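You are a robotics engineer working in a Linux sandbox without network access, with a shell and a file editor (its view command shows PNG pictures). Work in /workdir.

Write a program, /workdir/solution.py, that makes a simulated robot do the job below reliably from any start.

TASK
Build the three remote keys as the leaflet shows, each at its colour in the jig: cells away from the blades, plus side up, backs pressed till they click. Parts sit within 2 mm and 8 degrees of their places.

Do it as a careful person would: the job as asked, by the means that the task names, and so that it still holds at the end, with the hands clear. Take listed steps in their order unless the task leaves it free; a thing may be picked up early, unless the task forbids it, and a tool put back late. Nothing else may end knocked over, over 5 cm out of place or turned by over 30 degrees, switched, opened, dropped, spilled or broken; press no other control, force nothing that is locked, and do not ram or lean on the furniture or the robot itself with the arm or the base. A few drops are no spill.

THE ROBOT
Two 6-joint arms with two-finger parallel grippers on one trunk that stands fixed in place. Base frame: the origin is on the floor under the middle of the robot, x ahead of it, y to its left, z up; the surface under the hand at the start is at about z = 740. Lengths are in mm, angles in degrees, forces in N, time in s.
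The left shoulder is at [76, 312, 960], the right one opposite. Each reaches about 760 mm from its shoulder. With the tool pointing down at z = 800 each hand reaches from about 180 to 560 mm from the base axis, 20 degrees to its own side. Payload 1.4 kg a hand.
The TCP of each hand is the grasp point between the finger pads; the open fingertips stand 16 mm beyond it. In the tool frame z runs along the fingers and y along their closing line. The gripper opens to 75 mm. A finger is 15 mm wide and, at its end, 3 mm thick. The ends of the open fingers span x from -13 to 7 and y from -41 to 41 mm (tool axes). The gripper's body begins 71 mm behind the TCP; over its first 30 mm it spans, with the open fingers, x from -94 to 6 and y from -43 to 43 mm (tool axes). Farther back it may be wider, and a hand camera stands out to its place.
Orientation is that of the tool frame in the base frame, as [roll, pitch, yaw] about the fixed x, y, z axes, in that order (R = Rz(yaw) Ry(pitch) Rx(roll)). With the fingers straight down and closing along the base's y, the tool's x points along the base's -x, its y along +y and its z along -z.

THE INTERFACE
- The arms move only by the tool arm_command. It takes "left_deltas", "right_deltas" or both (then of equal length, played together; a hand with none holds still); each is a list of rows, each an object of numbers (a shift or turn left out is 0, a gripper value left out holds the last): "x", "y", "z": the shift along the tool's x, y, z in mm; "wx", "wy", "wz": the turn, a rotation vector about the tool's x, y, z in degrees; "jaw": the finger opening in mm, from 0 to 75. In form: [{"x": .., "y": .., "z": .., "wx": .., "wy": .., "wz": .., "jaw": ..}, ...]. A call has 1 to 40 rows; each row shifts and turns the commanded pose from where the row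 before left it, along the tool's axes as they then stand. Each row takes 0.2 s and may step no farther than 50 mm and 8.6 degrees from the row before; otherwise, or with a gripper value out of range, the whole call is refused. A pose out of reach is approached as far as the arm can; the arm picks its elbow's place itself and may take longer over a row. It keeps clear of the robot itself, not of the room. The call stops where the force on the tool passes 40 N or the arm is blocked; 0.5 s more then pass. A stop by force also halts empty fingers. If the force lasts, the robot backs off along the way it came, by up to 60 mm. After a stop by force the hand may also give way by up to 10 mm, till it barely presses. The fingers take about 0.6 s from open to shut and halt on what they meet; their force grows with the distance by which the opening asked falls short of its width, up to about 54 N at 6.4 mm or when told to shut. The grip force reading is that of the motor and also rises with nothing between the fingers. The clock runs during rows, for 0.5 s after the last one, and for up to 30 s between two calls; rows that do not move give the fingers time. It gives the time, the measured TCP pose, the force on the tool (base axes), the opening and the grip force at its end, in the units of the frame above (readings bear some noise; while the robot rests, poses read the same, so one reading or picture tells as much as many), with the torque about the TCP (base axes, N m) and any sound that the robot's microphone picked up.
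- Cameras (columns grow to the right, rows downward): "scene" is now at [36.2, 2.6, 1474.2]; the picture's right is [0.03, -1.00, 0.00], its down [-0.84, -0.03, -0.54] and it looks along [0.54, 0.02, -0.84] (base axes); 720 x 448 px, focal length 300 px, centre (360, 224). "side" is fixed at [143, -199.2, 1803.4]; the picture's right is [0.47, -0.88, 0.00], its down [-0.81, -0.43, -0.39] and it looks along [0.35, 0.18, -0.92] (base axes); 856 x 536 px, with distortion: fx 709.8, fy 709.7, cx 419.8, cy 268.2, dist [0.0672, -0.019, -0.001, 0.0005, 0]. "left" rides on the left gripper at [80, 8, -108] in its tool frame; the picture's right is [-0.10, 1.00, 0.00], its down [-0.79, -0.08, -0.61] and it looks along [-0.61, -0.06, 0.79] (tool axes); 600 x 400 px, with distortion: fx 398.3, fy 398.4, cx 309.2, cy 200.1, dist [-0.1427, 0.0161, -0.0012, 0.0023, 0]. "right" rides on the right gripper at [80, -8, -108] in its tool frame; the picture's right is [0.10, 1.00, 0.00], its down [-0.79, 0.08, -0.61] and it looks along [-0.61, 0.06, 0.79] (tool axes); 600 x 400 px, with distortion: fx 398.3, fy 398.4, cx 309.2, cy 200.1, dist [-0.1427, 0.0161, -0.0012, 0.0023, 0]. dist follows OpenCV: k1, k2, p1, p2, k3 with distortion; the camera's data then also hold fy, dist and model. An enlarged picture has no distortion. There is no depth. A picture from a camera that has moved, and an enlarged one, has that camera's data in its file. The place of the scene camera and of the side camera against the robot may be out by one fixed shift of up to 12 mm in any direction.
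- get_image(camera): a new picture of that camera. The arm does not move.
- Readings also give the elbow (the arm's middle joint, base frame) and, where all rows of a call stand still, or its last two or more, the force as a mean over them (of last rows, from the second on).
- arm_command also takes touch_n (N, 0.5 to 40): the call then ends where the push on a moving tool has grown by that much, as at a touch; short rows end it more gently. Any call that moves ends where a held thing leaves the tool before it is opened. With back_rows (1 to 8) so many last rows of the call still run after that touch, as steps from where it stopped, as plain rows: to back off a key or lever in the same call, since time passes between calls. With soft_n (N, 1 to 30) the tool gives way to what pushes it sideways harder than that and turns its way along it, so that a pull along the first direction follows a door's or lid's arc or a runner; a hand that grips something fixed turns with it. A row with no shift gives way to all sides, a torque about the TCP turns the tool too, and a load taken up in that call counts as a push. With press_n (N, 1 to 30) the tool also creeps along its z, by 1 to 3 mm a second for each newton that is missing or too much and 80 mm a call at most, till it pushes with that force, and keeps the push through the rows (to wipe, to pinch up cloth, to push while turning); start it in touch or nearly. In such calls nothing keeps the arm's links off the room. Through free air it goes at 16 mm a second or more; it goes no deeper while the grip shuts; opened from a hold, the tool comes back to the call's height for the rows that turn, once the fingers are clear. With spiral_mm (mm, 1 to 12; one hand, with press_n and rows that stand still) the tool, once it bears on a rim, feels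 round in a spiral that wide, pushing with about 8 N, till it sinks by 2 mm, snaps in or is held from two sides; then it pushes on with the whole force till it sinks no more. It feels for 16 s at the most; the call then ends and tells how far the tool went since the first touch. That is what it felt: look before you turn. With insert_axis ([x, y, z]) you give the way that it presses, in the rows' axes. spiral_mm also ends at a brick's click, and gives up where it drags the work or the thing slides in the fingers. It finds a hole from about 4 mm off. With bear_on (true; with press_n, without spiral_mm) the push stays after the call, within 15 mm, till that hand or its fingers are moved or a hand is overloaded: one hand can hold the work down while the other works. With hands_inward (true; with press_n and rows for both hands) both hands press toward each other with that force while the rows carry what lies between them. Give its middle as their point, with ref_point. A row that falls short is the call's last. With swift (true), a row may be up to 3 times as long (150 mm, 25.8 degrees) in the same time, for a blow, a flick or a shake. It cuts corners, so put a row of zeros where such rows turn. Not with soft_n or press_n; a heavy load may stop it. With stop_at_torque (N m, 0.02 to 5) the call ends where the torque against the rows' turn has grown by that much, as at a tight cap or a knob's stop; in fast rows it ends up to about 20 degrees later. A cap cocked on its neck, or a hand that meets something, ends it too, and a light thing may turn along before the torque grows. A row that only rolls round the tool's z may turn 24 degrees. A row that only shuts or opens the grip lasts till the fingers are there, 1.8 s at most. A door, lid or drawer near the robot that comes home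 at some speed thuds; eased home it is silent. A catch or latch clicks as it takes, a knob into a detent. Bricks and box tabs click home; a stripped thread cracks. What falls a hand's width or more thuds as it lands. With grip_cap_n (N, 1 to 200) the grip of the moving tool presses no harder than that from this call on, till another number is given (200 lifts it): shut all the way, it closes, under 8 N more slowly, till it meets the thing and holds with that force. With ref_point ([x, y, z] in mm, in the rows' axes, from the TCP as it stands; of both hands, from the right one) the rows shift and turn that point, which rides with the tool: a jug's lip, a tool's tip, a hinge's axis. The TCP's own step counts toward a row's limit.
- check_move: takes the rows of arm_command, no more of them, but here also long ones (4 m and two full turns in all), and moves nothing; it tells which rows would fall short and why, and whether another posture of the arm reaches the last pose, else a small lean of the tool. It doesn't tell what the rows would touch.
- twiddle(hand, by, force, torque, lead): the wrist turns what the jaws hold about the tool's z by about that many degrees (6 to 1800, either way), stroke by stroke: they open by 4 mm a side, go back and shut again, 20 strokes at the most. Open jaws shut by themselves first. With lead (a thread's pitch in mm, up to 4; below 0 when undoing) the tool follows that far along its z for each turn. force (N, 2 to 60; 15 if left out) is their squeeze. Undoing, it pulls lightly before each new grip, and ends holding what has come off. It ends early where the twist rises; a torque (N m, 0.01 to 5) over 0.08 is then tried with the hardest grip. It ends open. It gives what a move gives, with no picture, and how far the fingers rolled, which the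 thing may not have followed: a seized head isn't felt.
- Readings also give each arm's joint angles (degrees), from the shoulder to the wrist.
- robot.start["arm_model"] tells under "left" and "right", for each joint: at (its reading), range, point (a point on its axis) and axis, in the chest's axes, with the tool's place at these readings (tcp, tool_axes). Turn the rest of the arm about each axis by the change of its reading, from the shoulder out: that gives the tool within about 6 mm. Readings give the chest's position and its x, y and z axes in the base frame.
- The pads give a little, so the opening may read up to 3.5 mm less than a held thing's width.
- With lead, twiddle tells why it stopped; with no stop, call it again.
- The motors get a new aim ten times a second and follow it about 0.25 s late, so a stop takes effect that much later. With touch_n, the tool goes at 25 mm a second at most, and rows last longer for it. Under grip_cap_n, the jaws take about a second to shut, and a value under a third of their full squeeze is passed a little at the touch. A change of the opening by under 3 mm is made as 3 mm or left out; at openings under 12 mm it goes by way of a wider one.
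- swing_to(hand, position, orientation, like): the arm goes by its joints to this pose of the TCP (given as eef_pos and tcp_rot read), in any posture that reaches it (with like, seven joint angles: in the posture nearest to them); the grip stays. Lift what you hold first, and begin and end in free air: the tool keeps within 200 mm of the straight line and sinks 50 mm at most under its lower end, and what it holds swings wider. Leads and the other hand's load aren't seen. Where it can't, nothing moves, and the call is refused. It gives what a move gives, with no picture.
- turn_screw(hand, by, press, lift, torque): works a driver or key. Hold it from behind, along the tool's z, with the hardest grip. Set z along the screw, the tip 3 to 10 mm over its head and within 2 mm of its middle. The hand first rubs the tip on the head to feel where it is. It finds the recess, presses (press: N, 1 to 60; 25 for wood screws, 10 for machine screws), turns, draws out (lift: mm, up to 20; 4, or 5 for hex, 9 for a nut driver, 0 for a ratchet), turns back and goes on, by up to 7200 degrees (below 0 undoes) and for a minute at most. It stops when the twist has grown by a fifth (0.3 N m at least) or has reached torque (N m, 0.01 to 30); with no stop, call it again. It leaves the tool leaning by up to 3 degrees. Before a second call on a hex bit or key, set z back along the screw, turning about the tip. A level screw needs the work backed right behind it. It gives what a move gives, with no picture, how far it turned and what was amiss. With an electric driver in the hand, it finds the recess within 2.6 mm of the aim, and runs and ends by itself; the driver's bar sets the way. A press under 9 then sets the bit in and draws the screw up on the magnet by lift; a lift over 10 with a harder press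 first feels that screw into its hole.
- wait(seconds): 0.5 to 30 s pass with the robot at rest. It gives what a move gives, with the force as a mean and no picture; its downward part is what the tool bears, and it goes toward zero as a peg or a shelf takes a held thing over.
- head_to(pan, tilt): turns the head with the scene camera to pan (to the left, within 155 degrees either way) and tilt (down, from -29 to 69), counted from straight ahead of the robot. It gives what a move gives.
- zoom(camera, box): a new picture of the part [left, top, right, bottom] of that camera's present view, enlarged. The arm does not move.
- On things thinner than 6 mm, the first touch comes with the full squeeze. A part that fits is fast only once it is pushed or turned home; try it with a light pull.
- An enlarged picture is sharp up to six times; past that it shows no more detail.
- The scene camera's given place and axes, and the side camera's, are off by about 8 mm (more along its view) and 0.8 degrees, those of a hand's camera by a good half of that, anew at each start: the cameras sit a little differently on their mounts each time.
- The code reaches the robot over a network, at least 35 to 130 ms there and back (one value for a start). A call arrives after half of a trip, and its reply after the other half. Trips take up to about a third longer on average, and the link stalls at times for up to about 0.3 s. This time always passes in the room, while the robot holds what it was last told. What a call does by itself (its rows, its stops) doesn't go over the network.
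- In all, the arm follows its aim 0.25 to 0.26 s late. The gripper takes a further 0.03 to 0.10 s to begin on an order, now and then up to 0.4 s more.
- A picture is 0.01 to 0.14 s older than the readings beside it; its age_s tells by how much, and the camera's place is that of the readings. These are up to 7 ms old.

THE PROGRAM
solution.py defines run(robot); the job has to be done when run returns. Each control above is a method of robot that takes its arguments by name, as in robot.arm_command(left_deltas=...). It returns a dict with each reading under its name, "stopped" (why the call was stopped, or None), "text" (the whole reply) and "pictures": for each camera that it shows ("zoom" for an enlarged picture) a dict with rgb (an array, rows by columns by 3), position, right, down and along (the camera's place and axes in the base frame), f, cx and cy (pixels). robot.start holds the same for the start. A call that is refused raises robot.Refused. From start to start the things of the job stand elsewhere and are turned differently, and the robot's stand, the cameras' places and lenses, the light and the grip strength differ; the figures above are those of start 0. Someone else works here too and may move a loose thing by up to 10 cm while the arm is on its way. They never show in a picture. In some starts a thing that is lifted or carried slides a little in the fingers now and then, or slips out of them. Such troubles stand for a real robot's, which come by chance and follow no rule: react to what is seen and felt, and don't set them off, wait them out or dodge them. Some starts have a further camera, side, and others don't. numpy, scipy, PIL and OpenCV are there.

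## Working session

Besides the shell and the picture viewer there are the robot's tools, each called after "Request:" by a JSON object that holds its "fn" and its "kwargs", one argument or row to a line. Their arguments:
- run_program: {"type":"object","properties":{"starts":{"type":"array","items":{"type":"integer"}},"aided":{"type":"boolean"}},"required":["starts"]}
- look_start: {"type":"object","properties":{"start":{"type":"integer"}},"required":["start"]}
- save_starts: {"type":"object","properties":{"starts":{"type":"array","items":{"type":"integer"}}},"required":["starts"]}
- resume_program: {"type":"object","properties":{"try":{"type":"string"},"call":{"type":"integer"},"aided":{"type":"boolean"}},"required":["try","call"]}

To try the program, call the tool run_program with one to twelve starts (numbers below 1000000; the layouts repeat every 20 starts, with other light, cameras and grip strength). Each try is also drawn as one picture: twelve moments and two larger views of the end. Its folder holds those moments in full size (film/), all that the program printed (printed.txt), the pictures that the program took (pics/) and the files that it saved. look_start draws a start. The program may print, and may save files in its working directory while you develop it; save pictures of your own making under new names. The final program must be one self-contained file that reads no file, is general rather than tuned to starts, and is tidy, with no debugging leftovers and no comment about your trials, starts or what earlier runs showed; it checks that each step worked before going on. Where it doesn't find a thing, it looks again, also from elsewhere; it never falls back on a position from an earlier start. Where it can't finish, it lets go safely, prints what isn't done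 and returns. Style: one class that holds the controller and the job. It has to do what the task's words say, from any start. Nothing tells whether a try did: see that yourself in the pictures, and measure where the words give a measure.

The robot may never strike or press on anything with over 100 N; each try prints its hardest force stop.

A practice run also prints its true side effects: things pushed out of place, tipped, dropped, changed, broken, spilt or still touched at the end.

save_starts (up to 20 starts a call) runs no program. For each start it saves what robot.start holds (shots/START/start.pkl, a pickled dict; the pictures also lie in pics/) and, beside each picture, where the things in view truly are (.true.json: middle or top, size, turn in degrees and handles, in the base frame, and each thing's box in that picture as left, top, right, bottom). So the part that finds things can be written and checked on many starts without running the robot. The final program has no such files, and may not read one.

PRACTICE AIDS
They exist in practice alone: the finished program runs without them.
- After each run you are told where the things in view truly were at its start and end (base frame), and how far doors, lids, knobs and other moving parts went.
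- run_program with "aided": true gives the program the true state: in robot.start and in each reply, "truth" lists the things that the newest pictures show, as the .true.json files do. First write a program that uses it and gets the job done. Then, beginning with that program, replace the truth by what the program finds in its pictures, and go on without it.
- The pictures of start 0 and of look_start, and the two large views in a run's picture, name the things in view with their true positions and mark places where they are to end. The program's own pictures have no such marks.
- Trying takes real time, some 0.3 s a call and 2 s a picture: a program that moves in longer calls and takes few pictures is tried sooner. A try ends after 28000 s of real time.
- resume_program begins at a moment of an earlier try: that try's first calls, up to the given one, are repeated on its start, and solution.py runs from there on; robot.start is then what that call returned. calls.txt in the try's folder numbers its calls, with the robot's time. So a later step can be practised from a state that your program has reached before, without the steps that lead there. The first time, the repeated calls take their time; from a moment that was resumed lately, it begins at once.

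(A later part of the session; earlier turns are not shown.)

```bash
cd /workdir && cat src/h_job.py src/z_run.py
```

```text
    # ------------------------------------------------------------ handling the parts

    def pick(self, part, seat):
        """Picks the part up. Returns the arm, and the turn by which it can go straight to its seat."""
        if slope(part.pose) > 25:
            self.inspect(part)
        for _ in range(4):
            _, arm, grasp, turn = self.plan(part, seat)
            if arm is None or sum(norm(miss[:3, 3] - top_of(part)) < 35 for miss in self.misses) > 2:
                self.misses = []
                self.inspect(part)
                self.drag(part)
                continue
            self.travel(arm, above(frame(z=5) @ part.pose @ grasp.pose), max(grasp.opening, 45))
            before, form = part.pose, part.shape
            view = self.look(arm, part)
            if part.kind == "cell" and slope(part.pose) < 25:
                part.shape = self.upper_side(arm, view, part)
            if part.shape is not form:
                part.spread = FREE
                self.look(arm, part)
            elif norm(offset(before, part.pose)) < 12:
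                break
        else:
            raise RuntimeError(f"a {part.kind} can't be gripped where it lies")
        self.glide(arm, [frame(z=15) @ part.pose @ grasp.pose], 10, grasp.opening)
        self.look(arm, part)
        side = min((grasp.opening - grasp.width) / 4, 1.2)
        self.servo(arm, frame(z=8) @ part.pose @ grasp.pose, [1.5, 1.5, 2, 2, 2, 2])
        self.look(arm, part)
        if norm(offset(before, part.pose)) > 20:
            raise RuntimeError(f"a {part.kind} has moved")
        for slack in (1, 1.3, 1.6):
            if not self.servo(arm, part.pose @ grasp.pose, slack * np.array([side, side, 0.6, 1.2, 2, 2]), calls=12):
                break
            self.look(arm, part)
        tool, arm.width = self.tool(arm), grasp.width
        self.set_jaw(arm, grasp.width - (5.5 if part.kind == "board" else 3.5))
        if not -2.5 < self.reading[arm.hand + "_opening"] - grasp.width < 1.5:
            part.spread = FREE
            self.misses.append(tool)
            self.set_jaw(arm, grasp.opening + 3)
            raise RuntimeError(f"the fingers have missed a {part.kind}")
        middle = inv(tool) @ part.pose @ [grasp.x, 0, 0, 1]
        arm.part, arm.hold = part, frame(y=-middle[1]) @ inv(tool) @ part.pose
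        self.rise(arm)
        self.look(arm)
        return arm, turn

    def bring(self, arm, colour, place, tolerance, rounds, calls):
        """Moves the held part to that place against its seat, till a new picture finds it there."""
        for i in range(rounds):
            goal = self.seat_of(arm.part.kind, colour) @ place @ inv(arm.hold)
            if not self.servo(arm, goal, (1 + 0.15 * i) * np.array(tolerance), arm.hold[:, 3], calls):
                break
            self.look(arm, colour=colour)

    def tuck_in(self, arm, colour, turn):
        """Dips one corner of the held part into its seat, and draws it against the walls there."""
        m, shallow = MIRROR[arm.hand], arm.part.kind == "back"
        lean = 0.9 if shallow else 1.3
        slant = frame(roll=2 * lean * m, pitch=-lean) @ frame(yaw=turn)
        self.bring(arm, colour, frame(0.9, 0.9 * m, MOUTH + 3.5) @ slant, [0.8, 0.8, 1.5, 1, 0.7, 0.6], 4, 12)
        self.bring(arm, colour, frame(0.9, 0.9 * m, MOUTH) @ slant, [1.5, 1.5, 1.3, 2, 2, 2], 1, 3)
        seat, point = self.seat_of(arm.part.kind, colour), arm.hold[:, 3]
        corner, place = seat @ frame(-1.8, -1.8 * m, 1.2), inv(seat) @ self.tool(arm) @ point
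        for pull in np.arange(0.5, 3, 0.4):
            self.push(arm, seat[:3, :3] @ [-pull, -m * pull, -3], point, corner @ slant @ inv(arm.hold))
            before, place = place, inv(seat) @ self.tool(arm) @ point
            short, still = max(place[0], m * place[1]), norm(place - before) < 0.4
            if (still and pull > 1.5 and short < 0) if shallow else place[2] < 2 and (still or short < -0.5):
                break
        self.log("tucked %.1f" % pull, fm(place[:3]))  #D
        if shallow:
            self.push(arm, seat[:3, :3] @ [-1, -m, -5], point, corner @ frame(yaw=turn) @ inv(arm.hold))

    def press(self, arm, point, limit):
        """Presses a back down, harder and harder till it clicks."""
        for force in range(8, limit + 1, 3):
            if self.clicked:
                break
            self.push(arm, [0, 0, -force], point)
        self.log("pressed", force - 3 * self.clicked, fm(self.reading[arm.hand + "_ft_force"]))  #D

    def snap_on(self, arm, colour, turn):
        """Sets the held back on its shell and presses it home, anew if there is no click."""
        self.clicked = False
        for limit in (23, 26, 29, 32):
            self.tuck_in(arm, colour, turn)
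            self.set_jaw(arm, arm.width - 8)
            self.press(arm, arm.hold[:, 3], limit)
            self.push(arm, [0, 0, -2], arm.hold[:, 3])
            self.look(arm)
            if self.clicked:
                return
            self.glide(arm, [frame(z=25) @ self.tool(arm)], 6)
            self.check_seat(arm, colour)
        raise RuntimeError(f"the {colour} back doesn't click")

    def let_go(self, arm, gap):
        part, arm.part = arm.part, None
        part.pose, part.spread = self.tool(arm) @ arm.hold, FREE
        self.set_jaw(arm, arm.width + gap)
        if self.reading[arm.hand + "_opening"] < arm.width + 0.3:
            self.set_jaw(arm, arm.width + gap + 3)
        self.rise(arm)

    def free_places(self, part):
        """Places on the table in front of the jig where no other part lies."""
        taken = [other.last if other.pose is None else top_of(other) for other in self.parts if other is not part]
        places = [(self.jig.pose @ [-160 if part.kind == "shell" else -135, y - self.jig.pose[1, 3], 0, 1])[:2]
                  for y in range(-150, 151, 50)]
        return [place for place in places if all(norm(place - spot[:2]) > 95 for spot in taken if spot is not None)]

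    def turn_over(self, arm):
        """Stands the held part on edge and lets it go on the move; a second pass tips a cell that still stands."""
        part, best = arm.part, (np.inf, None)
        radius = (sum(part.shape.size[:2]) - arm.width) / 2
        for place in self.free_places(part):
            for yaw in (-90, -60, 60, 90):
                ends = [frame(*place, TABLE + 4 + 1.1 * radius, yaw=yaw) @ pointing_down(way, 0, 0, 0, 42 + radius / 2)
                        @ frame(z=-TIP[2]) for way in (35 + radius, -50)]
                cost = sum(self.strain(arm, end) + self.crowding(end, 30, part) for end in ends) + 0.1 * abs(place[1])
                best = min(best, (cost, place, ends), key=lambda option: option[0])
        if best[1] is None:
            raise RuntimeError(f"there is no place to turn a {part.kind} over")
        _, place, (start, end) = best
        self.travel(arm, above(start, CARRY_HEIGHT + radius - 10))
        self.look(arm)
        self.servo(arm, start, [6, 6, 2, 3, 3, 5], calls=6)
        arm.part, part.shape, part.pose, part.last = None, part.faces[0], None, np.r_[place, TABLE + part.shape.size[3]]
        if part.kind == "cell":
            self.glide(arm, [end], 25, arm.width + 12, 2)
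            self.travel(arm, above(start), 6)
            self.servo(arm, frame(z=-2) @ start, [3, 3, 2, 3, 3, 5], calls=6)
            self.glide(arm, [frame(z=-2) @ end], 12)
        else:
            self.send(arm, [arm.aim + self.reach(arm, end) - self.joints(arm)], arm.width + 12, 2)
        if not self.search(part, False):
            raise RuntimeError(f"a {part.kind} was lost in turning it over")

    def set_down(self, arm, seat):
        """Lays the held part flat on a free place in front of the jig, to be gripped anew."""
        part, options = arm.part, []
        handy = -60 * MIRROR[arm.hand] if overturned(part) else heading(seat)
        for x, y in self.free_places(part):
            for turn in range(-180, 180, 15):
                wrong = {"cell": 0, "back": 90 - abs(abs(turn) - 90)}.get(part.kind, abs(turn))
                flat = frame(x, y, TABLE, yaw=handy + turn) @ inv(arm.hold)
                for lean in (0, -12, 12, -24, 24):
                    tool = flat @ frame(z=16, pitch=lean) @ frame(z=-16)
                    options.append((0.3 * wrong + 2 * abs(lean) + 0.1 * abs(y - 0.5 * seat[1, 3]), tool))
        best = np.inf, None
        for cost, tool in sorted(options, key=lambda option: option[0]):
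            cost += 0.5 * self.strain(arm, tool) if cost < best[0] else 0
            cost += self.crowding(frame(z=5) @ tool, arm.width, part) if cost < best[0] else 0
            best = min(best, (cost, tool), key=lambda option: option[0])
        if best[1] is None:
            raise RuntimeError("there is no place to set a part down")
        goal = best[1] @ arm.hold
        self.travel(arm, above(frame(z=10) @ best[1]))
        for height, tolerance in ((12, [4, 4, 3, 3, 3, 4]), (0, [4, 4, 0.8, 1.5, 1.5, 4])):
            self.look(arm)
            tool = goal @ inv(arm.hold)
            lowest = np.vstack([apply(goal, rim_of(part)), fingertips(tool, arm.width)])[:, 2].min()
            self.servo(arm, frame(z=TABLE + height - lowest) @ tool, tolerance, arm.hold[:, 3], 6)
        self.let_go(arm, 8)
        part.pose = frame(*part.pose[:2, 3], TABLE, yaw=heading(part.pose))
        self.inspect(part)

    def seat_of(self, kind, colour):
        """The pose that a part has in the finished key."""
        built = self.built[colour]
        if kind == "shell":
            return self.nests[colour]
        if kind == "cell":
            return built["board"].pose @ frame(HOLDER_X, 0, BOARD_TOP)
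        return built["shell"].pose @ frame(z=SHELL_FLOOR if kind == "board" else SHELL_RIM - BACK_LIP)

    def fetch(self, part, colour):
        """Gets the part into a hand that can take it to its seat, and takes it above that.

        Fingers that reach below a back's edge would catch the shell, so such a back is gripped anew.
        """
        for tries in range(5):
            seat = self.seat_of(part.kind, colour)
            arm, turn = self.pick(part, seat)
            overhang = BACK_LIP - fingertips(inv(arm.hold), arm.width)[:, 2].min()
            if turn is None or (part.kind == "back" and overhang > 0.4 + 0.4 * tries):
                self.set_down(arm, seat)
            elif overturned(part):
                self.turn_over(arm)
            else:
                self.travel(arm, above(frame(z=10) @ seat @ frame(yaw=turn) @ inv(arm.hold), CARRY_HEIGHT + 5))
                return arm, turn
        raise RuntimeError(f"no grasp takes a {part.kind} to its place")

    def check_seat(self, arm, colour):
        """Makes sure that what the held part goes into is still there."""
        view = self.look(arm, colour=colour)
        base = self.built[colour].get("board" if arm.part.kind == "cell" else "shell")
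        if base and is_gone(view, base, view.others):
            self.lose(base)
            raise RuntimeError(f"the {base.kind} of the {colour} key has left its place")

    def insert(self, arm, colour, turn):
        """Puts the held part into its seat and lets it go."""
        part = arm.part
        self.check_seat(arm, colour)
        self.glide(arm, [self.seat_of(part.kind, colour) @ frame(z=MOUTH + 10, yaw=turn) @ inv(arm.hold)], 10)
        self.look(arm, colour=colour)
        if part.kind == "cell":
            self.bring(arm, colour, frame(z=MOUTH + 2.9, yaw=turn), [0.35, 0.35, 1.3, 4, 4, 10], 5, 10)
        elif part.kind == "back":
            self.snap_on(arm, colour, turn)
        else:
            self.tuck_in(arm, colour, turn)
            self.push(arm, [0, 0, -0.5], arm.hold[:, 3])
        self.let_go(arm, RELEASE_GAPS[part.kind])

    def misfit(self, part, colour):
        """Shift and turn of a part against its seat."""
        step = inv(self.seat_of(part.kind, colour)) @ part.pose
        period = {"cell": 0.001, "back": 180}.get(part.kind, 360)
        return np.r_[step[:3, 3], (heading(step) + period / 2) % period - period / 2]

    def at_seat(self, part, colour):
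        return not overturned(part) and np.all(abs(self.misfit(part, colour)) < 6)

    def view_from(self, arm, place, turn=0.0):
        """Takes the open hand to where its camera looks down on a place, turned aside by that angle."""
        for backs in ((10, 45), (90,)):
            poses = [above(pointing_down(*place[:2], JIG_TOP, bearing(arm.hand, place), tilt) @ frame(yaw=-turn)
                           @ frame(back), CARRY_HEIGHT + 5 + 0.6 * tilt * abs(np.sin(np.radians(turn))))
                     for tilt in range(0, 50, 8) for back in backs]
            pose = min(poses, key=lambda pose: self.strain(arm, pose))
            if self.strain(arm, pose) < np.inf:
                self.travel(arm, pose, 75)
                return

    def inspect(self, part):
        """Looks at a loose part from near by; at a steep one from the side that its face is turned to."""
        arm = self.nearest_arm(top_of(part))
        x, y, _, _ = frame(yaw=-bearing(arm.hand, top_of(part))) @ part.pose[:, 2]
        self.view_from(arm, top_of(part), np.clip(np.degrees(np.arctan2(-y, 0.3 - x)), -75, 75))
        self.look(arm, part)

    def seated(self, arm, part, colour, lean):
        """Looks for a part at its seat, and tells whether it lies in it, leaning no more than that."""
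        self.view_from(arm, self.seat_of(part.kind, colour)[:3, 3])
        part.spread = FREE
        view = self.look(arm, colour=colour)
        seat, others = self.seat_of(part.kind, colour), [other for other in view.others if other is not part]
        flat, free = SimpleNamespace(**vars(part)), SimpleNamespace(**vars(part))
        draws = self.rng.normal(size=(4000, 6))
        share = match(view, flat, others, seat @ twist(draws[:300] * SEATED), SEATED, 2, 2)
        free_share = match(view, free, others, seat @ frame(z=1.5) @ twist(draws * ASKEW), ASKEW, 2, 4)
        self.log("SEATED?", part.kind, fm([*self.misfit(free, colour), slope(free.pose)]), "flat", fm(self.misfit(flat, colour)[[0, 1, 3]]), "%.2f %.2f" % (share, free_share))  #D
        margin = 0.1 if part.kind == "board" else 0.35
        level = share > free_share - (margin if slope(free.pose) < lean else 0.02)
        sits = level and share > GOOD_MATCH and np.all(abs(self.misfit(flat, colour)) < [LEEWAY[part.kind]] * 3 + [3])
        if sits or free_share > GOOD_MATCH:
            part.pose, part.spread = (flat.pose, FLAT) if sits else (free.pose, SEEN)
        else:
            view = self.look(arm, part)
        if part.kind == "cell" and slope(part.pose) < 25:
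            part.shape = self.upper_side(arm, view, part)
        if part.kind == "shell" and blade_vote(view, part, others) < -12:
            part.pose = part.pose @ frame(yaw=180)
        return sits and self.at_seat(part, colour)

    def touch_pose(self, arm, spot):
        """The easiest pose in which the shut fingers rest on a spot. Rolled aside, they reach farther."""
        m, way = MIRROR[arm.hand], bearing(arm.hand, spot)
        plain, rolled = frame(-5.2, 0, -TIP[2]), frame(yaw=80 * m) @ frame(-5.2, 2.7 * m, -TIP[2])
        for grip, tilts in ((plain, np.linspace(8, 42, 9)), (rolled, (36, 39, 42)), (rolled, (45, 48))):
            pose = min((pointing_down(*spot[:3], way, tilt) @ grip for tilt in tilts),
                       key=lambda pose: self.strain(arm, pose))
            if self.strain(arm, pose) < np.inf:
                break
        return pose

    def touch(self, arm, spot):
        """Sets the shut fingers lightly on a spot, and returns their point of touch."""
        tool = self.touch_pose(arm, spot)
        point = inv(tool) @ spot
        self.travel(arm, above(frame(z=10) @ tool), 0)
        self.glide(arm, [frame(z=14) @ tool], 10)
        self.look(arm)
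        self.servo(arm, frame(z=3) @ tool, [1.2, 1.2, 1.2, 3, 3, 5], point, 12)
        self.push(arm, [0, 0, -1], point, tool)
        self.push(arm, [0, 0, -4], point)
        return point

    def rub(self, arm, point, way):
        """Draws the touching fingers that way, pulling harder while they stick."""
        along, start, pull = way / norm(way), self.tool(arm), 1.0
        gone = 0
        while gone < norm(way) and pull < 5:
            goal = frame(*along * (gone + np.clip((norm(way) - gone) / 3, 1, 6))) @ start
            self.push(arm, pull * along - [0, 0, 4], point, goal)
            before, gone = gone, ((self.tool(arm) - start) @ point)[:3] @ along
            pull += 0.4 * (gone < before + 1)

    def drag(self, part):
        """Slides a part that can't be gripped where it lies toward a place where it can."""
        pose, rim, options = part.pose, rim_of(part, 2.5), []
        others = [thing for thing in self.things() if thing is not part]
        overlap = max(max(depth_inside(other, apply(pose, rim)).max() for other in others), 0)
        for angle in range(0, 360, 45):
            for distance in (12, 25, 38, 50):
                way = (frame(yaw=angle) @ frame(distance))[:3, 3]
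                part.pose = frame(*way) @ pose
                if any(depth_inside(other, apply(part.pose, rim)).max() > overlap + 0.5 for other in others):
                    break
                options.append((min(self.plan(part, None)[0], 500 + abs(part.pose[0, 3] - 380)) + 0.3 * distance, way))
        part.pose = pose
        way = min(options, key=lambda option: option[0], default=(0, np.array([-10, 0, 0])))[1]
        ahead = np.clip(way @ pose[:3, :2], [-20, -6], [20, 6]) * (part.kind == "back")
        spot = pose @ frame(*ahead) @ [*part.shape.touch, 1]
        arm = self.nearest_arm(spot)
        try:
            point = self.touch(arm, spot)
        finally:
            self.lose(part)
            self.phantoms.append((part.kind, part.last))
        self.rub(arm, point, way)
        self.push(arm, [0, 0, 0])
        part.last = part.last + way
        if not self.search(part, False):
            raise RuntimeError(f"a {part.kind} was lost in dragging")

    def nudge(self, arm, part, colour, astray, force):
        """Rubs a part that has stuck on the rim of its seat toward that seat, and presses it down."""
        gap = (self.seat_of(part.kind, colour) - part.pose)[:2, 3]
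        way = np.r_[gap + 10 * part.pose[:2, 2], 0] + 1e-6
        point = self.touch(arm, part.pose @ [*part.shape.touch, 1])
        if astray:
            self.rub(arm, point, way / norm(way) * (norm(gap) + (1 if part.kind == "cell" else 4)))
        self.push(arm, [0, 0, -force], point)
        if colour in self.closed:
            self.press(arm, point, 26)
        self.log("rubbed", fm((inv(self.seat_of(part.kind, colour)) @ self.tool(arm) @ point)[:3]))  #D
        self.push(arm, [0, 0, 0])

    def nearest_arm(self, place):
        return self.arms["left" if place[1] > 0 else "right"]

    def prepare(self):
        self.note(self.robot.head_to(pan=0, tilt=57))
        self.survey()
        for arm in self.arms.values():
            self.calibrate(arm)

    def loose_parts(self):
        placed = [id(part) for key in self.built.values() for part in key.values()]
        return [part for part in self.parts if id(part) not in placed]

    def choose(self, kind, colour):
        """The loose part for this seat that is there already, or easiest to take there."""
        fitting = [part for part in self.loose_parts()
                   if part.kind == kind and (kind in ("board", "cell") or part.tint == colour)]
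        for part in fitting:
            if part.pose is None:
                self.search(part, all(other.pose is None for other in fitting))
        known, seat = [part for part in fitting if part.pose is not None], self.seat_of(kind, colour)
        if not known:
            self.phantoms = []
            raise RuntimeError(f"a {kind} is nowhere to be seen")
        return min(known, key=lambda part: 0 if self.at_seat(part, colour) else self.plan(part, seat)[0])

    def search(self, part, everywhere):
        """Looks for a part with the hands' cameras, where it is likely and then all over, till it is seen twice."""
        last, tray = part.last, self.fixtures[1 if part.kind in ("shell", "cell") else 2]
        likely = (tray.pose @ [60, 0, 0, 1] if last is None else last)[:2]
        views = [((fixture.pose @ [x, 0, 0, 1])[:2], 0) for x in (60, -60, 160) for fixture in self.fixtures]
        views += [((self.jig.pose @ [0, 130 * side, 0, 1])[:2], -60 * side) for side in (1, -1)]
        views.sort(key=lambda view: norm(view[0] - likely))
        for place, turn in [(likely, turn) for turn in (0, 50, -50)] + views * everywhere:
            arm = self.nearest_arm(place)
            self.view_from(arm, place, turn + self.rng.uniform(-15, 15))
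            view = self.look(arm)
            if self.find(view, part, view.others) and self.attempt(self.inspect, part):
                return True
            part.pose, part.last = None, last
        return False

    def clear_way(self, part, colour):
        """Moves other loose parts off the part's seat, and from where the fingers go beside it."""
        points = np.vstack([part.shape.edges[:, :3], np.array(outline(50, 56, 0, 3, "white"))[:, :3]])
        points = np.vstack([apply(self.seat_of(part.kind, colour) @ frame(z=z), points) for z in (0, 3, 6)])
        for other in self.loose_parts():
            if other is not part and other.pose is not None and depth_inside(other, points).max() > -2.5:
                arm, _ = self.pick(other, None)
                self.set_down(arm, self.jig.pose @ frame(y=-400 * MIRROR[arm.hand]))

    def settle(self, arm, part, colour):
        """Works on a part at its seat till it is seen to lie in it. A cell is pressed in any case."""
        small = part.kind == "cell"
        for nudges in range(5):
            lean = 4.5 + 0.7 * nudges if small else 90 if colour in self.closed else 1.5
            sits = self.seated(arm, part, colour, lean)
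            if sits and (nudges or not small):
                self.built[colour][part.kind] = part
                return True
            if nudges == 4 or not self.at_seat(part, colour):
                return False
            self.nudge(arm, part, colour, not sits, 11 + 4 * nudges if small else 6)

    def fit_part(self, kind, colour):
        """Puts a part of this kind into the key. Once the back has clicked, the key counts as one shell."""
        part = self.choose(kind, colour)
        if kind != "back" and self.at_seat(part, colour) and self.settle(self.nearest_arm(top_of(part)), part, colour):
            return
        self.clear_way(part, colour)
        arm, turn = self.fetch(part, colour)
        self.insert(arm, colour, turn)
        if kind == "back":
            if not self.clicked:
                raise RuntimeError(f"the {colour} back has come off again")
            key, self.built[colour] = self.built[colour], {}
            self.parts = [other for other in self.parts if id(other) not in map(id, (key["board"], key["cell"], part))]
            self.closed.add(colour)
            part = key["shell"]
            part.shape = key_shape(colour)
            part.faces = part.shape, part.faces[1]
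        if not self.settle(arm, part, colour):
            raise RuntimeError(f"the {part.kind} of the {colour} key doesn't go home")

    def recover(self):
        """Gets the hands empty after a step went wrong, and looks where everything is."""
        for arm in self.arms.values():
            if arm.part and not self.holds(arm):
                self.lose(arm.part)
                arm.part.last[2] = JIG_TOP + SHELL_RIM
                arm.part = None
            if arm.part:
                self.set_down(arm, self.jig.pose)
        self.survey()

    def withdraw(self, arm):
        """Lays down what the hand still holds, right where it is, and takes the hand clear."""
        if arm.part:
            x, y, z = arm.part.pose[:3, 3]
            self.attempt(self.glide, arm, [frame(z=self.ground(x, y) + 3 - z) @ self.tool(arm)], 3)
            self.let_go(arm, 8)
        self.park(arm)

    def open_steps(self):
        return [(kind, colour) for kind in ORDER for colour in COLOURS
                if kind not in self.built[colour] and (kind == "shell" or colour not in self.closed)]

    def attempt(self, action, *arguments):
        """Runs an action, and tells whether it went through."""
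        try:
            action(*arguments)
        except (RuntimeError, ValueError, self.robot.Refused) as trouble:
            print(f"{action.__name__}: {trouble}")
            return False
        return True

    def build(self):
        failures, given_up = dict.fromkeys(self.open_steps(), 0), set()
        ready = any(self.attempt(self.prepare) for _ in range(3))
        while ready and (steps := [step for step in self.open_steps() if step[1] not in given_up]):
            if not self.attempt(self.fit_part, *steps[0]):
                failures[steps[0]] += 1
                if failures[steps[0]] == PATIENCE:
                    given_up.add(steps[0][1])
                ready = any(self.attempt(self.recover) for _ in range(PATIENCE))
            elif steps[0][0] not in dict(self.open_steps()):
                self.attempt(self.survey)
        for arm in self.arms.values():
            self.attempt(self.withdraw, arm)
        for kind, colour in self.open_steps():
            print(f"not done: the {kind} of the {colour} key")


def run(robot):
    KeyBuilder(robot).build()
```

```bash
cd /workdir && cat src/a_geometry.py src/b_models.py
```

```text
"""Builds three remote keys in their jig: shells, boards, cells, then backs pressed till they click.

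Everything is located by fitting edge models of the parts to the pictures. The head camera gives the
layout; the hand cameras give the exact places, the hold on a part, and the error of the arm's own
readings. Units are mm, degrees and N; poses are 4x4 matrices.
"""
from itertools import chain, product
from types import SimpleNamespace

import cv2
import numpy as np
from numpy.linalg import inv, norm
from scipy.spatial import ConvexHull
from scipy.spatial.transform import Rotation

# ---------------------------------------------------------------- poses and the arm

MIRROR = {"right": 1, "left": -1}
JOINT_RANGE = np.array([[-148, 173], [-88, 118], [2, 175], [-88, 88], [2, 178], [-118, 118]])


def frame(x=0.0, y=0.0, z=0.0, roll=0.0, pitch=0.0, yaw=0.0):
    angles = np.radians([roll, pitch, yaw])
    (cr, cp, cy), (sr, sp, sy) = np.cos(angles), np.sin(angles)
    return np.array([[cy * cp, cy * sp * sr - sy * cr, cy * sp * cr + sy * sr, x],
                     [sy * cp, sy * sp * sr + cy * cr, sy * sp * cr - cy * sr, y],
                     [-sp, cp * sr, cp * cr, z],
                     [0, 0, 0, 1]])


def twist(vector):
    """Pose (or poses) from a shift and a rotation vector."""
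    vector = np.asarray(vector, float)
    pose = np.tile(np.eye(4), vector.shape[:-1] + (1, 1))
    pose[..., :3, :3] = Rotation.from_rotvec(vector[..., 3:], degrees=True).as_matrix()
    pose[..., :3, 3] = vector[..., :3]
    return pose


def offset(a, b):
    """Shift and rotation vector that lead from pose a to pose b, in the axes of a."""
    step = inv(a) @ b
    return np.r_[step[:3, 3], Rotation.from_matrix(step[:3, :3]).as_rotvec(degrees=True)]


def apply(pose, points):
    return points @ np.swapaxes(pose[..., :3, :3], -1, -2) + pose[..., None, :3, 3]


def heading(pose):
    return np.degrees(np.arctan2(pose[1, 0] - pose[0, 1], pose[0, 0] + pose[1, 1]))


def slope(pose):
    return np.degrees(np.arccos(np.clip(pose[2, 2], -1, 1)))


def forward(hand, q):
    """Pose of the TCP at the six joint angles q."""
    m = MIRROR[hand]
    return (frame(60, -300 * m, 960, yaw=m * q[0]) @ frame(20, pitch=q[1]) @ frame(z=264, pitch=q[2])
            @ frame(-60, 0, 245, pitch=q[3]) @ frame(z=74, roll=m * q[4])
            @ frame(roll=-90 * m, pitch=q[5]) @ frame(44, 0, 166.3))


def inverse(hand, pose):
    """Joint angles for a pose of the TCP, or None where it is out of reach."""
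    m = MIRROR[hand]
    wrist = (pose @ [-44, 0, -166.3, 1])[:3] - [60, -300 * m, 960]
    swing = np.degrees(np.arctan2(wrist[1], wrist[0]))
    local = frame(yaw=-swing) @ pose
    pitch = np.degrees(np.arctan2(local[0, 2], local[2, 2])) % 360
    side = np.degrees(np.arccos(np.clip(m * local[1, 2], -1, 1)))
    rest = frame(roll=m * side, pitch=pitch).T @ local @ frame(roll=90 * m)
    out = norm(wrist[:2]) - 20 - 74 * np.sin(np.radians(pitch))
    up = wrist[2] - 74 * np.cos(np.radians(pitch))
    upper, lower = 264, np.hypot(60, 245)
    cosine = (out ** 2 + up ** 2 - upper ** 2 - lower ** 2) / (2 * upper * lower)
    if abs(cosine) > 0.997:
        return None
    bend = np.arccos(cosine)
    shoulder = np.degrees(np.arctan2(out, up) - np.arctan2(lower * np.sin(bend), upper + lower * cosine))
    elbow = np.degrees(bend + np.arctan2(60, 245))
    q = np.array([m * swing, shoulder, elbow, pitch - shoulder - elbow, side,
                  np.degrees(np.arctan2(rest[0, 2], rest[0, 0]))])
    return q if np.all((q > JOINT_RANGE[:, 0] + 2) & (q < JOINT_RANGE[:, 1] - 2)) else None


def jacobian(hand, q):
    """Shift and turn of the tool, in its own axes, for one degree of each joint."""
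    pose = forward(hand, q)
    return np.array([offset(pose, forward(hand, q + 0.01 * e)) / 0.01 for e in np.eye(6)]).T


def bearing(hand, place):
    return np.degrees(np.arctan2(place[1] + 300 * MIRROR[hand], place[0] - 60))


def pointing_down(x, y, z, yaw=0.0, tilt=0.0):
    """A tool pose; with a tilt the fingers lean forward, about their closing line."""
    return frame(x, y, z, pitch=180 - tilt, yaw=yaw)


# ---------------------------------------------------------------- shapes
# A part's frame lies in the middle of its underside, with x toward the blade. A shape is a set of
# edge samples (point, tangent, colour step, visibility rule), a set of convex solids, its size (length,
# width, corner radius, height), some spots on its face that show its colour, and a spot to touch it at.

TABLE, TRAY_TOP, JIG_TOP, POST_TOP = 740.0, 746.0, 752.0, 755.0
NEST_PITCH, DOT_X, HOLDER_X, CELL_POST_X, POST_ROWS = 75.0, -52.0, -15.0, 65.8, (-64, 0, 64)
SHELL_FLOOR, SHELL_RIM, BOARD_TOP, HOLDER_RIM, CELL_TOP, BACK_LIP, BACK_TOP = 3.0, 8.0, 3.4, 7.0, 3.2, 1.8, 9.0
LEFT_POSTS = ((-54, 53.4, 21.4, 0), (CELL_POST_X, 11.7, 11.7, 5.85))  # x, length, width, corner radius
RIGHT_POSTS = ((-45, 46, 14, 0), (45, 53.4, 21.4, 0))
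COLOURS = ("red", "white", "blue")
TINT = {"red": (1, -0.5, -0.5), "blue": (-0.7, -0.3, 1), "white": (1, 1, 1), "green": (-0.4, 1, -0.6),
        "gold": (0.9, 0.3, -0.6), "black": (-0.3, -1, -0.3), "holder": (0.6, -1, 0.4),
        "jig": (1, -0.2, -0.2), "tray": (0.3, -1, -1), "pad": (1, -0.5, 0.8)}
ALWAYS, FAR_SIDE, NEAR_SIDE = 0, -1, 1


def edge(point, tangent, tint, rule=ALWAYS, either=False):
    """One sample. Its tint grows toward the left of the tangent, or either way."""
    return np.r_[point, tangent / norm(tangent), TINT[tint] / norm(TINT[tint]), rule, either]


def outline(length, width, radius, z, tint, at=(0, 0), rule=ALWAYS, hole=False, either=False, step=3.5):
    """Samples round a level rectangle with rounded corners."""
    samples = []
    for k, (a, b) in enumerate(((length, width), (width, length)) * 2):
        side = frame(*at, z, yaw=90 * k)
        straight, bends = int((b - 2 * radius) / step), int(np.ceil(1.57 * radius / step))
        spots = [frame(a / 2, (b - 2 * radius) * ((i + 0.5) / straight - 0.5)) for i in range(straight)]
        spots += [frame(a / 2 - radius, b / 2 - radius, yaw=90 * (i + 0.5) / bends) @ frame(radius)
                  for i in range(bends)]
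        for spot in spots:
            spot = side @ spot
            samples.append(edge(spot[:3, 3], spot[:3, 1] * (-1 if hole else 1), tint, rule, either))
    return samples


def circle(radius, z, tint, **options):
    return outline(2 * radius, 2 * radius, radius, z, tint, **{"step": 2.5, **options})


def prism(length, width, radius, bottom, top, at=(0, 0), yaw=0.0):
    """The ten bounding planes of an upright block with rounded corners."""
    angle = np.radians(np.arange(0, 360, 45))
    c, s = np.cos(angle), np.sin(angle)
    reach = (length / 2 - radius) * abs(c) + (width / 2 - radius) * abs(s) + radius
    planes = np.r_[np.c_[c, s, 0 * c, -reach], [[0, 0, 1, -top], [0, 0, -1, bottom]]]
    return planes @ inv(frame(*at, yaw=yaw))


def shape(edges, solids, size=None, face=(), touch=None):
    return SimpleNamespace(edges=np.array(edges), solids=np.array(solids), size=size,
                           face=[spot[:3] for spot in face], touch=touch)


def plate(length, width, thickness, tint, x=0.0):
    edges = outline(length, width, 0, -0.5, tint, (x, 0), FAR_SIDE, step=9)
    for a in (1, -1):
        for b in (1, -1):
            edges += circle(3.5, 1.1, "white", at=(x + a * (length / 2 - 6.4), b * (width / 2 - 6.4)), step=3)
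    return edges, [prism(length, width, 0, -thickness, -0.5, (x, 0))]


def jig_shape(colours):
    edges, solids = plate(141, 235, JIG_TOP - TABLE, "jig", 7)
    for y, colour in zip((NEST_PITCH, 0, -NEST_PITCH), colours):
        edges += circle(8, 0, colour or "white", at=(DOT_X, y), either=not colour)
        bars = [(15.4, 3.8, a * 26.3, b * 22.1) for a in (1, -1) for b in (1, -1)]
        bars += [(3.8, 15.2, 37.1, 16.3), (3.8, 15.2, 37.1, -16.3), (3.8, 47.9, -37.1, 0)]
        for length, width, a, b in bars:
            edges += outline(length, width, 0, 3.1, "white", (a, y + b), step=5)
            solids.append(prism(length, width, 0, 0, 3.1, (a, y + b)))
    return shape(edges, solids)


def tray_shape(posts):
    edges, solids = plate(189, 189, TRAY_TOP - TABLE, "tray")
    solids += [prism(length, width, radius, 0, POST_TOP - TRAY_TOP, (x, y))
               for x, length, width, radius in posts for y in POST_ROWS]
    return shape(edges, solids)


def shell_shape(colour):
    edges = (outline(68.2, 38.2, 7.4, SHELL_RIM, colour, rule=FAR_SIDE)
             + outline(68.2, 38.2, 7.4, 0.9, colour, rule=NEAR_SIDE)
             + outline(68.2, 38.2, 7.4, SHELL_RIM, "white", rule=NEAR_SIDE)
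             + outline(61.9, 31.9, 4.3, SHELL_RIM, "white", hole=True)
             + outline(38.3, 8.2, 0, 5.2, "white", (54.9, 0), either=True, step=9))
    for x in (-16, 0, 16):
        edges += outline(10.5, 18.5, 0, SHELL_FLOOR, colour, (x, 0), hole=True, step=5)
    solids = [prism(68, 38, 7.4, 0.9, SHELL_FLOOR - 0.2), prism(40, 8, 0, 3, 5.2, (54, 0))]
    for sign in (1, -1):
        solids += [prism(58, 3, 0, 1, SHELL_RIM, (0, 17.5 * sign)), prism(3, 28, 0, 1, SHELL_RIM, (32.5 * sign, 0))]
    return shape(edges, solids, (68, 38, 7.4, SHELL_RIM), outline(65, 35, 6, SHELL_RIM, colour), (8, 0, SHELL_FLOOR))


def board_shape():
    at = (HOLDER_X, 0)
    edges = (outline(60.6, 30.6, 4.4, BOARD_TOP, "green", rule=FAR_SIDE, step=4.5)
             + outline(60.6, 30.6, 4.4, 2.2, "green", rule=NEAR_SIDE, step=4.5)
             + outline(12, 10.9, 5.45, BOARD_TOP, "gold", (-14, 0), step=2)
             + outline(9, 3.2, 0, 4.7, "white", (9.2, 9.5), step=1.5)
             + outline(1.8, 21.7, 0, BOARD_TOP, "gold", (26, 0), step=1.8)
             + outline(10, 10, 0, 4.6, "holder", (16, 0), FAR_SIDE)
             + outline(10, 10, 0, BOARD_TOP, "holder", (16, 0), NEAR_SIDE))
    for radius, hole in ((12.4, False), (10.5, True)):
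        edges += circle(radius, HOLDER_RIM, "holder", at=at, rule=FAR_SIDE, hole=hole, step=7)
        edges += circle(radius, BOARD_TOP, "holder", at=at, rule=NEAR_SIDE, hole=hole, step=7)
    solids = [prism(60.6, 30.6, 4.4, 2.2, BOARD_TOP)]
    for yaw in range(0, 360, 45):
        solids.append(prism(1.9, 8, 0, 2.2, HOLDER_RIM, (frame(*at, yaw=yaw) @ frame(11.4))[:2, 3], yaw))
    face = outline(21, 26, 0, BOARD_TOP, "green", (13, 0))
    return shape(edges, solids, (60.6, 30.6, 4.4, HOLDER_RIM), face, (2, 0, BOARD_TOP))


def cell_shape(radius, dim=False):
    """A cell mirrors its surroundings: it is bright, but under the hand it may be dim."""
    edges = circle(radius, CELL_TOP, "white", step=1.6, either=dim)
    if dim:
        edges += circle(10, 0.2, "white", rule=NEAR_SIDE, either=True)
    face = circle(7, CELL_TOP, "white") + circle(3.5, CELL_TOP, "white")
    return shape(edges, [prism(19, 19, 9.5, 0, CELL_TOP)], (20, 20, 10, CELL_TOP), face, (0, 0, CELL_TOP))


def blade_shape():
    edges = outline(38.3, 8.2, 0, 5.2, "white", (54.9, 0), either=True, step=2)
    return shape(edges, [prism(68, 38, 7.4, 0.9, SHELL_RIM)])


def back_shape(colour):
    edges = (outline(68.2, 38.15, 7.4, BACK_TOP - 1, colour, rule=FAR_SIDE)
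             + outline(68.2, 38.15, 7.4, BACK_LIP, colour, rule=NEAR_SIDE)
             + outline(68.2, 38.15, 7.4, BACK_TOP - 1, "white", rule=NEAR_SIDE, step=6)
             + outline(65.5, 35.45, 6.05, BACK_TOP, "white", rule=NEAR_SIDE, step=7))
    face = outline(50, 20, 0, BACK_TOP, colour)
    solids = [prism(68, 38, 7.4, BACK_LIP, BACK_TOP - 1)]
    return shape(edges, solids, (68, 38, 7.4, BACK_TOP), face, (0, 0, BACK_TOP))


def shell_underside(colour):
    edges = (outline(68.2, 38.2, 7.4, SHELL_RIM - 0.5, colour, rule=FAR_SIDE)
             + outline(68.2, 38.2, 7.4, 0, colour, rule=NEAR_SIDE)
             + outline(38.3, 8.2, 0, 5.2, "white", (54.9, 0), either=True, step=5))
    for x in (-16, 0, 16):
        edges += outline(10.2, 18.2, 0, SHELL_RIM, colour, (x, 0), hole=True, step=2.5)
    solids = [prism(68, 38, 7.4, 0, SHELL_RIM - 0.9), prism(40, 8, 0, 3, 5.2, (54, 0))]
    return shape(edges, solids, (68, 38, 7.4, SHELL_RIM), outline(55, 28, 4, SHELL_RIM, colour), (8, 0, SHELL_RIM))


def board_underside():
    edges = (outline(60.6, 30.6, 4.4, HOLDER_RIM - 2.2, "green", rule=FAR_SIDE)
             + outline(60.6, 30.6, 4.4, HOLDER_RIM - BOARD_TOP, "green", rule=NEAR_SIDE))
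    for x in (-22, 0, 22):
        edges += outline(6, 18, 0, HOLDER_RIM, "pad", (x, 0), FAR_SIDE, step=2.5)
        edges += outline(6, 18, 0, HOLDER_RIM - 2.2, "pad", (x, 0), NEAR_SIDE, step=5)
    face = outline(22, 24, 0, HOLDER_RIM - 2.2, "green")
    solids = [prism(60.6, 30.6, 4.4, HOLDER_RIM - BOARD_TOP, HOLDER_RIM - 2.2)]
    return shape(edges, solids, (60.6, 30.6, 4.4, HOLDER_RIM), face, (0, 0, HOLDER_RIM))


def back_underside(colour):
    edges = (outline(68.2, 38.15, 7.4, BACK_TOP - BACK_LIP, colour, rule=FAR_SIDE)
             + outline(68.2, 38.15, 7.4, 1, colour, rule=NEAR_SIDE)
             + outline(68.2, 38.15, 7.4, BACK_TOP - BACK_LIP, "white", rule=NEAR_SIDE)
             + outline(58.4, 28.4, 2.6, BACK_TOP, "white", hole=True, step=2))
    solids = [prism(68, 38, 7.4, 1, BACK_TOP - BACK_LIP)]
    return shape(edges, solids, (68, 38, 7.4, BACK_TOP), outline(64, 34, 6, 7.2, colour), (0, 0, 2))


def key_shape(colour):
    """A shell with its back on."""
    top = SHELL_RIM - BACK_LIP + BACK_TOP
    edges = (outline(68.2, 38.15, 7.4, top - 1, colour, rule=FAR_SIDE)
             + outline(68.2, 38.2, 7.4, 0.9, colour, rule=NEAR_SIDE)
             + outline(38.3, 8.2, 0, 5.2, "white", (54.9, 0), either=True, step=6))
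    solids = [prism(68, 38, 7.4, 0.9, top - 1), prism(40, 8, 0, 3, 5.2, (54, 0))]
    return shape(edges, solids, (68, 38, 7.4, top), outline(50, 20, 0, top, colour), (0, 0, top))


def hull(corners):
    """The bounding planes of some points, repeated to a common number."""
    return np.resize(np.unique(ConvexHull(corners).equations.round(6), axis=0), (10, 4))


FINGER_OUTLINE = np.array([[-30.3, 0.87, -12], [-17.35, 0, 2], [-5.2, 0.05, 16], [5.2, 0.1, 16],
                           [5.8, 2.7, 16.2], [5.9, 7.53, -11.4], [6.3, 19.25, -40]])
FINGER_SECTIONS = ((16, -5.2, 2.7), (-11.4, -30, 7.6), (-66, -72, 31))  # z, rear x, thickness
FINGER_ROOM = ((16, -5, 2.7), (9, -12, 4), (0, -20, 5.5), (-10, -33, 8), (-24, -46, 13), (-40, -62, 19))
HAND_ROOM = ((97, -95, 28), (110, -115, 28), (-96, -60, 84))  # x, z and half width of the camera's and the body's edges


def gripper_shape(opening):
    """Both fingers and the gripper's body, in the tool's frame."""
    edges, solids = [], [prism(104, 150, 0, -101, -61, (-42, 0))]
    for sign in (1, -1):
        for piece in (FINGER_SECTIONS[:2], FINGER_SECTIONS[1:]):
            solids.append(hull([(x, sign * (opening / 2 + y), z) for z, rear, thickness in piece
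                                for x in (5.8, rear) for y in (0, thickness)]))
        line = (FINGER_OUTLINE + [0, opening / 2, 0]) * [1, sign, 1]
        for a, b in zip(line, line[1:]):
            edges += [edge(a + t * (b - a), (a - b) * sign, "black") for t in np.linspace(0.2, 0.8, 5)]
    return shape(edges, solids)


def depth_inside(thing, points):
    """How deep each point lies in the thing's solids; below 0 it is outside by about that much."""
    local = np.c_[apply(inv(thing.pose), points), np.ones(len(points))]
    return -(thing.shape.solids @ local.T).max(1).min(0)


BLADE = blade_shape()
PLUS_UP, DIM_PLUS_UP = cell_shape(10), cell_shape(10, dim=True)
MINUS_UP, DIM_MINUS_UP = cell_shape(9.6), cell_shape(9.6, dim=True)


def dim_shape(part):
    return DIM_PLUS_UP if part.shape is PLUS_UP else DIM_MINUS_UP if part.shape is MINUS_UP else part.shape
```

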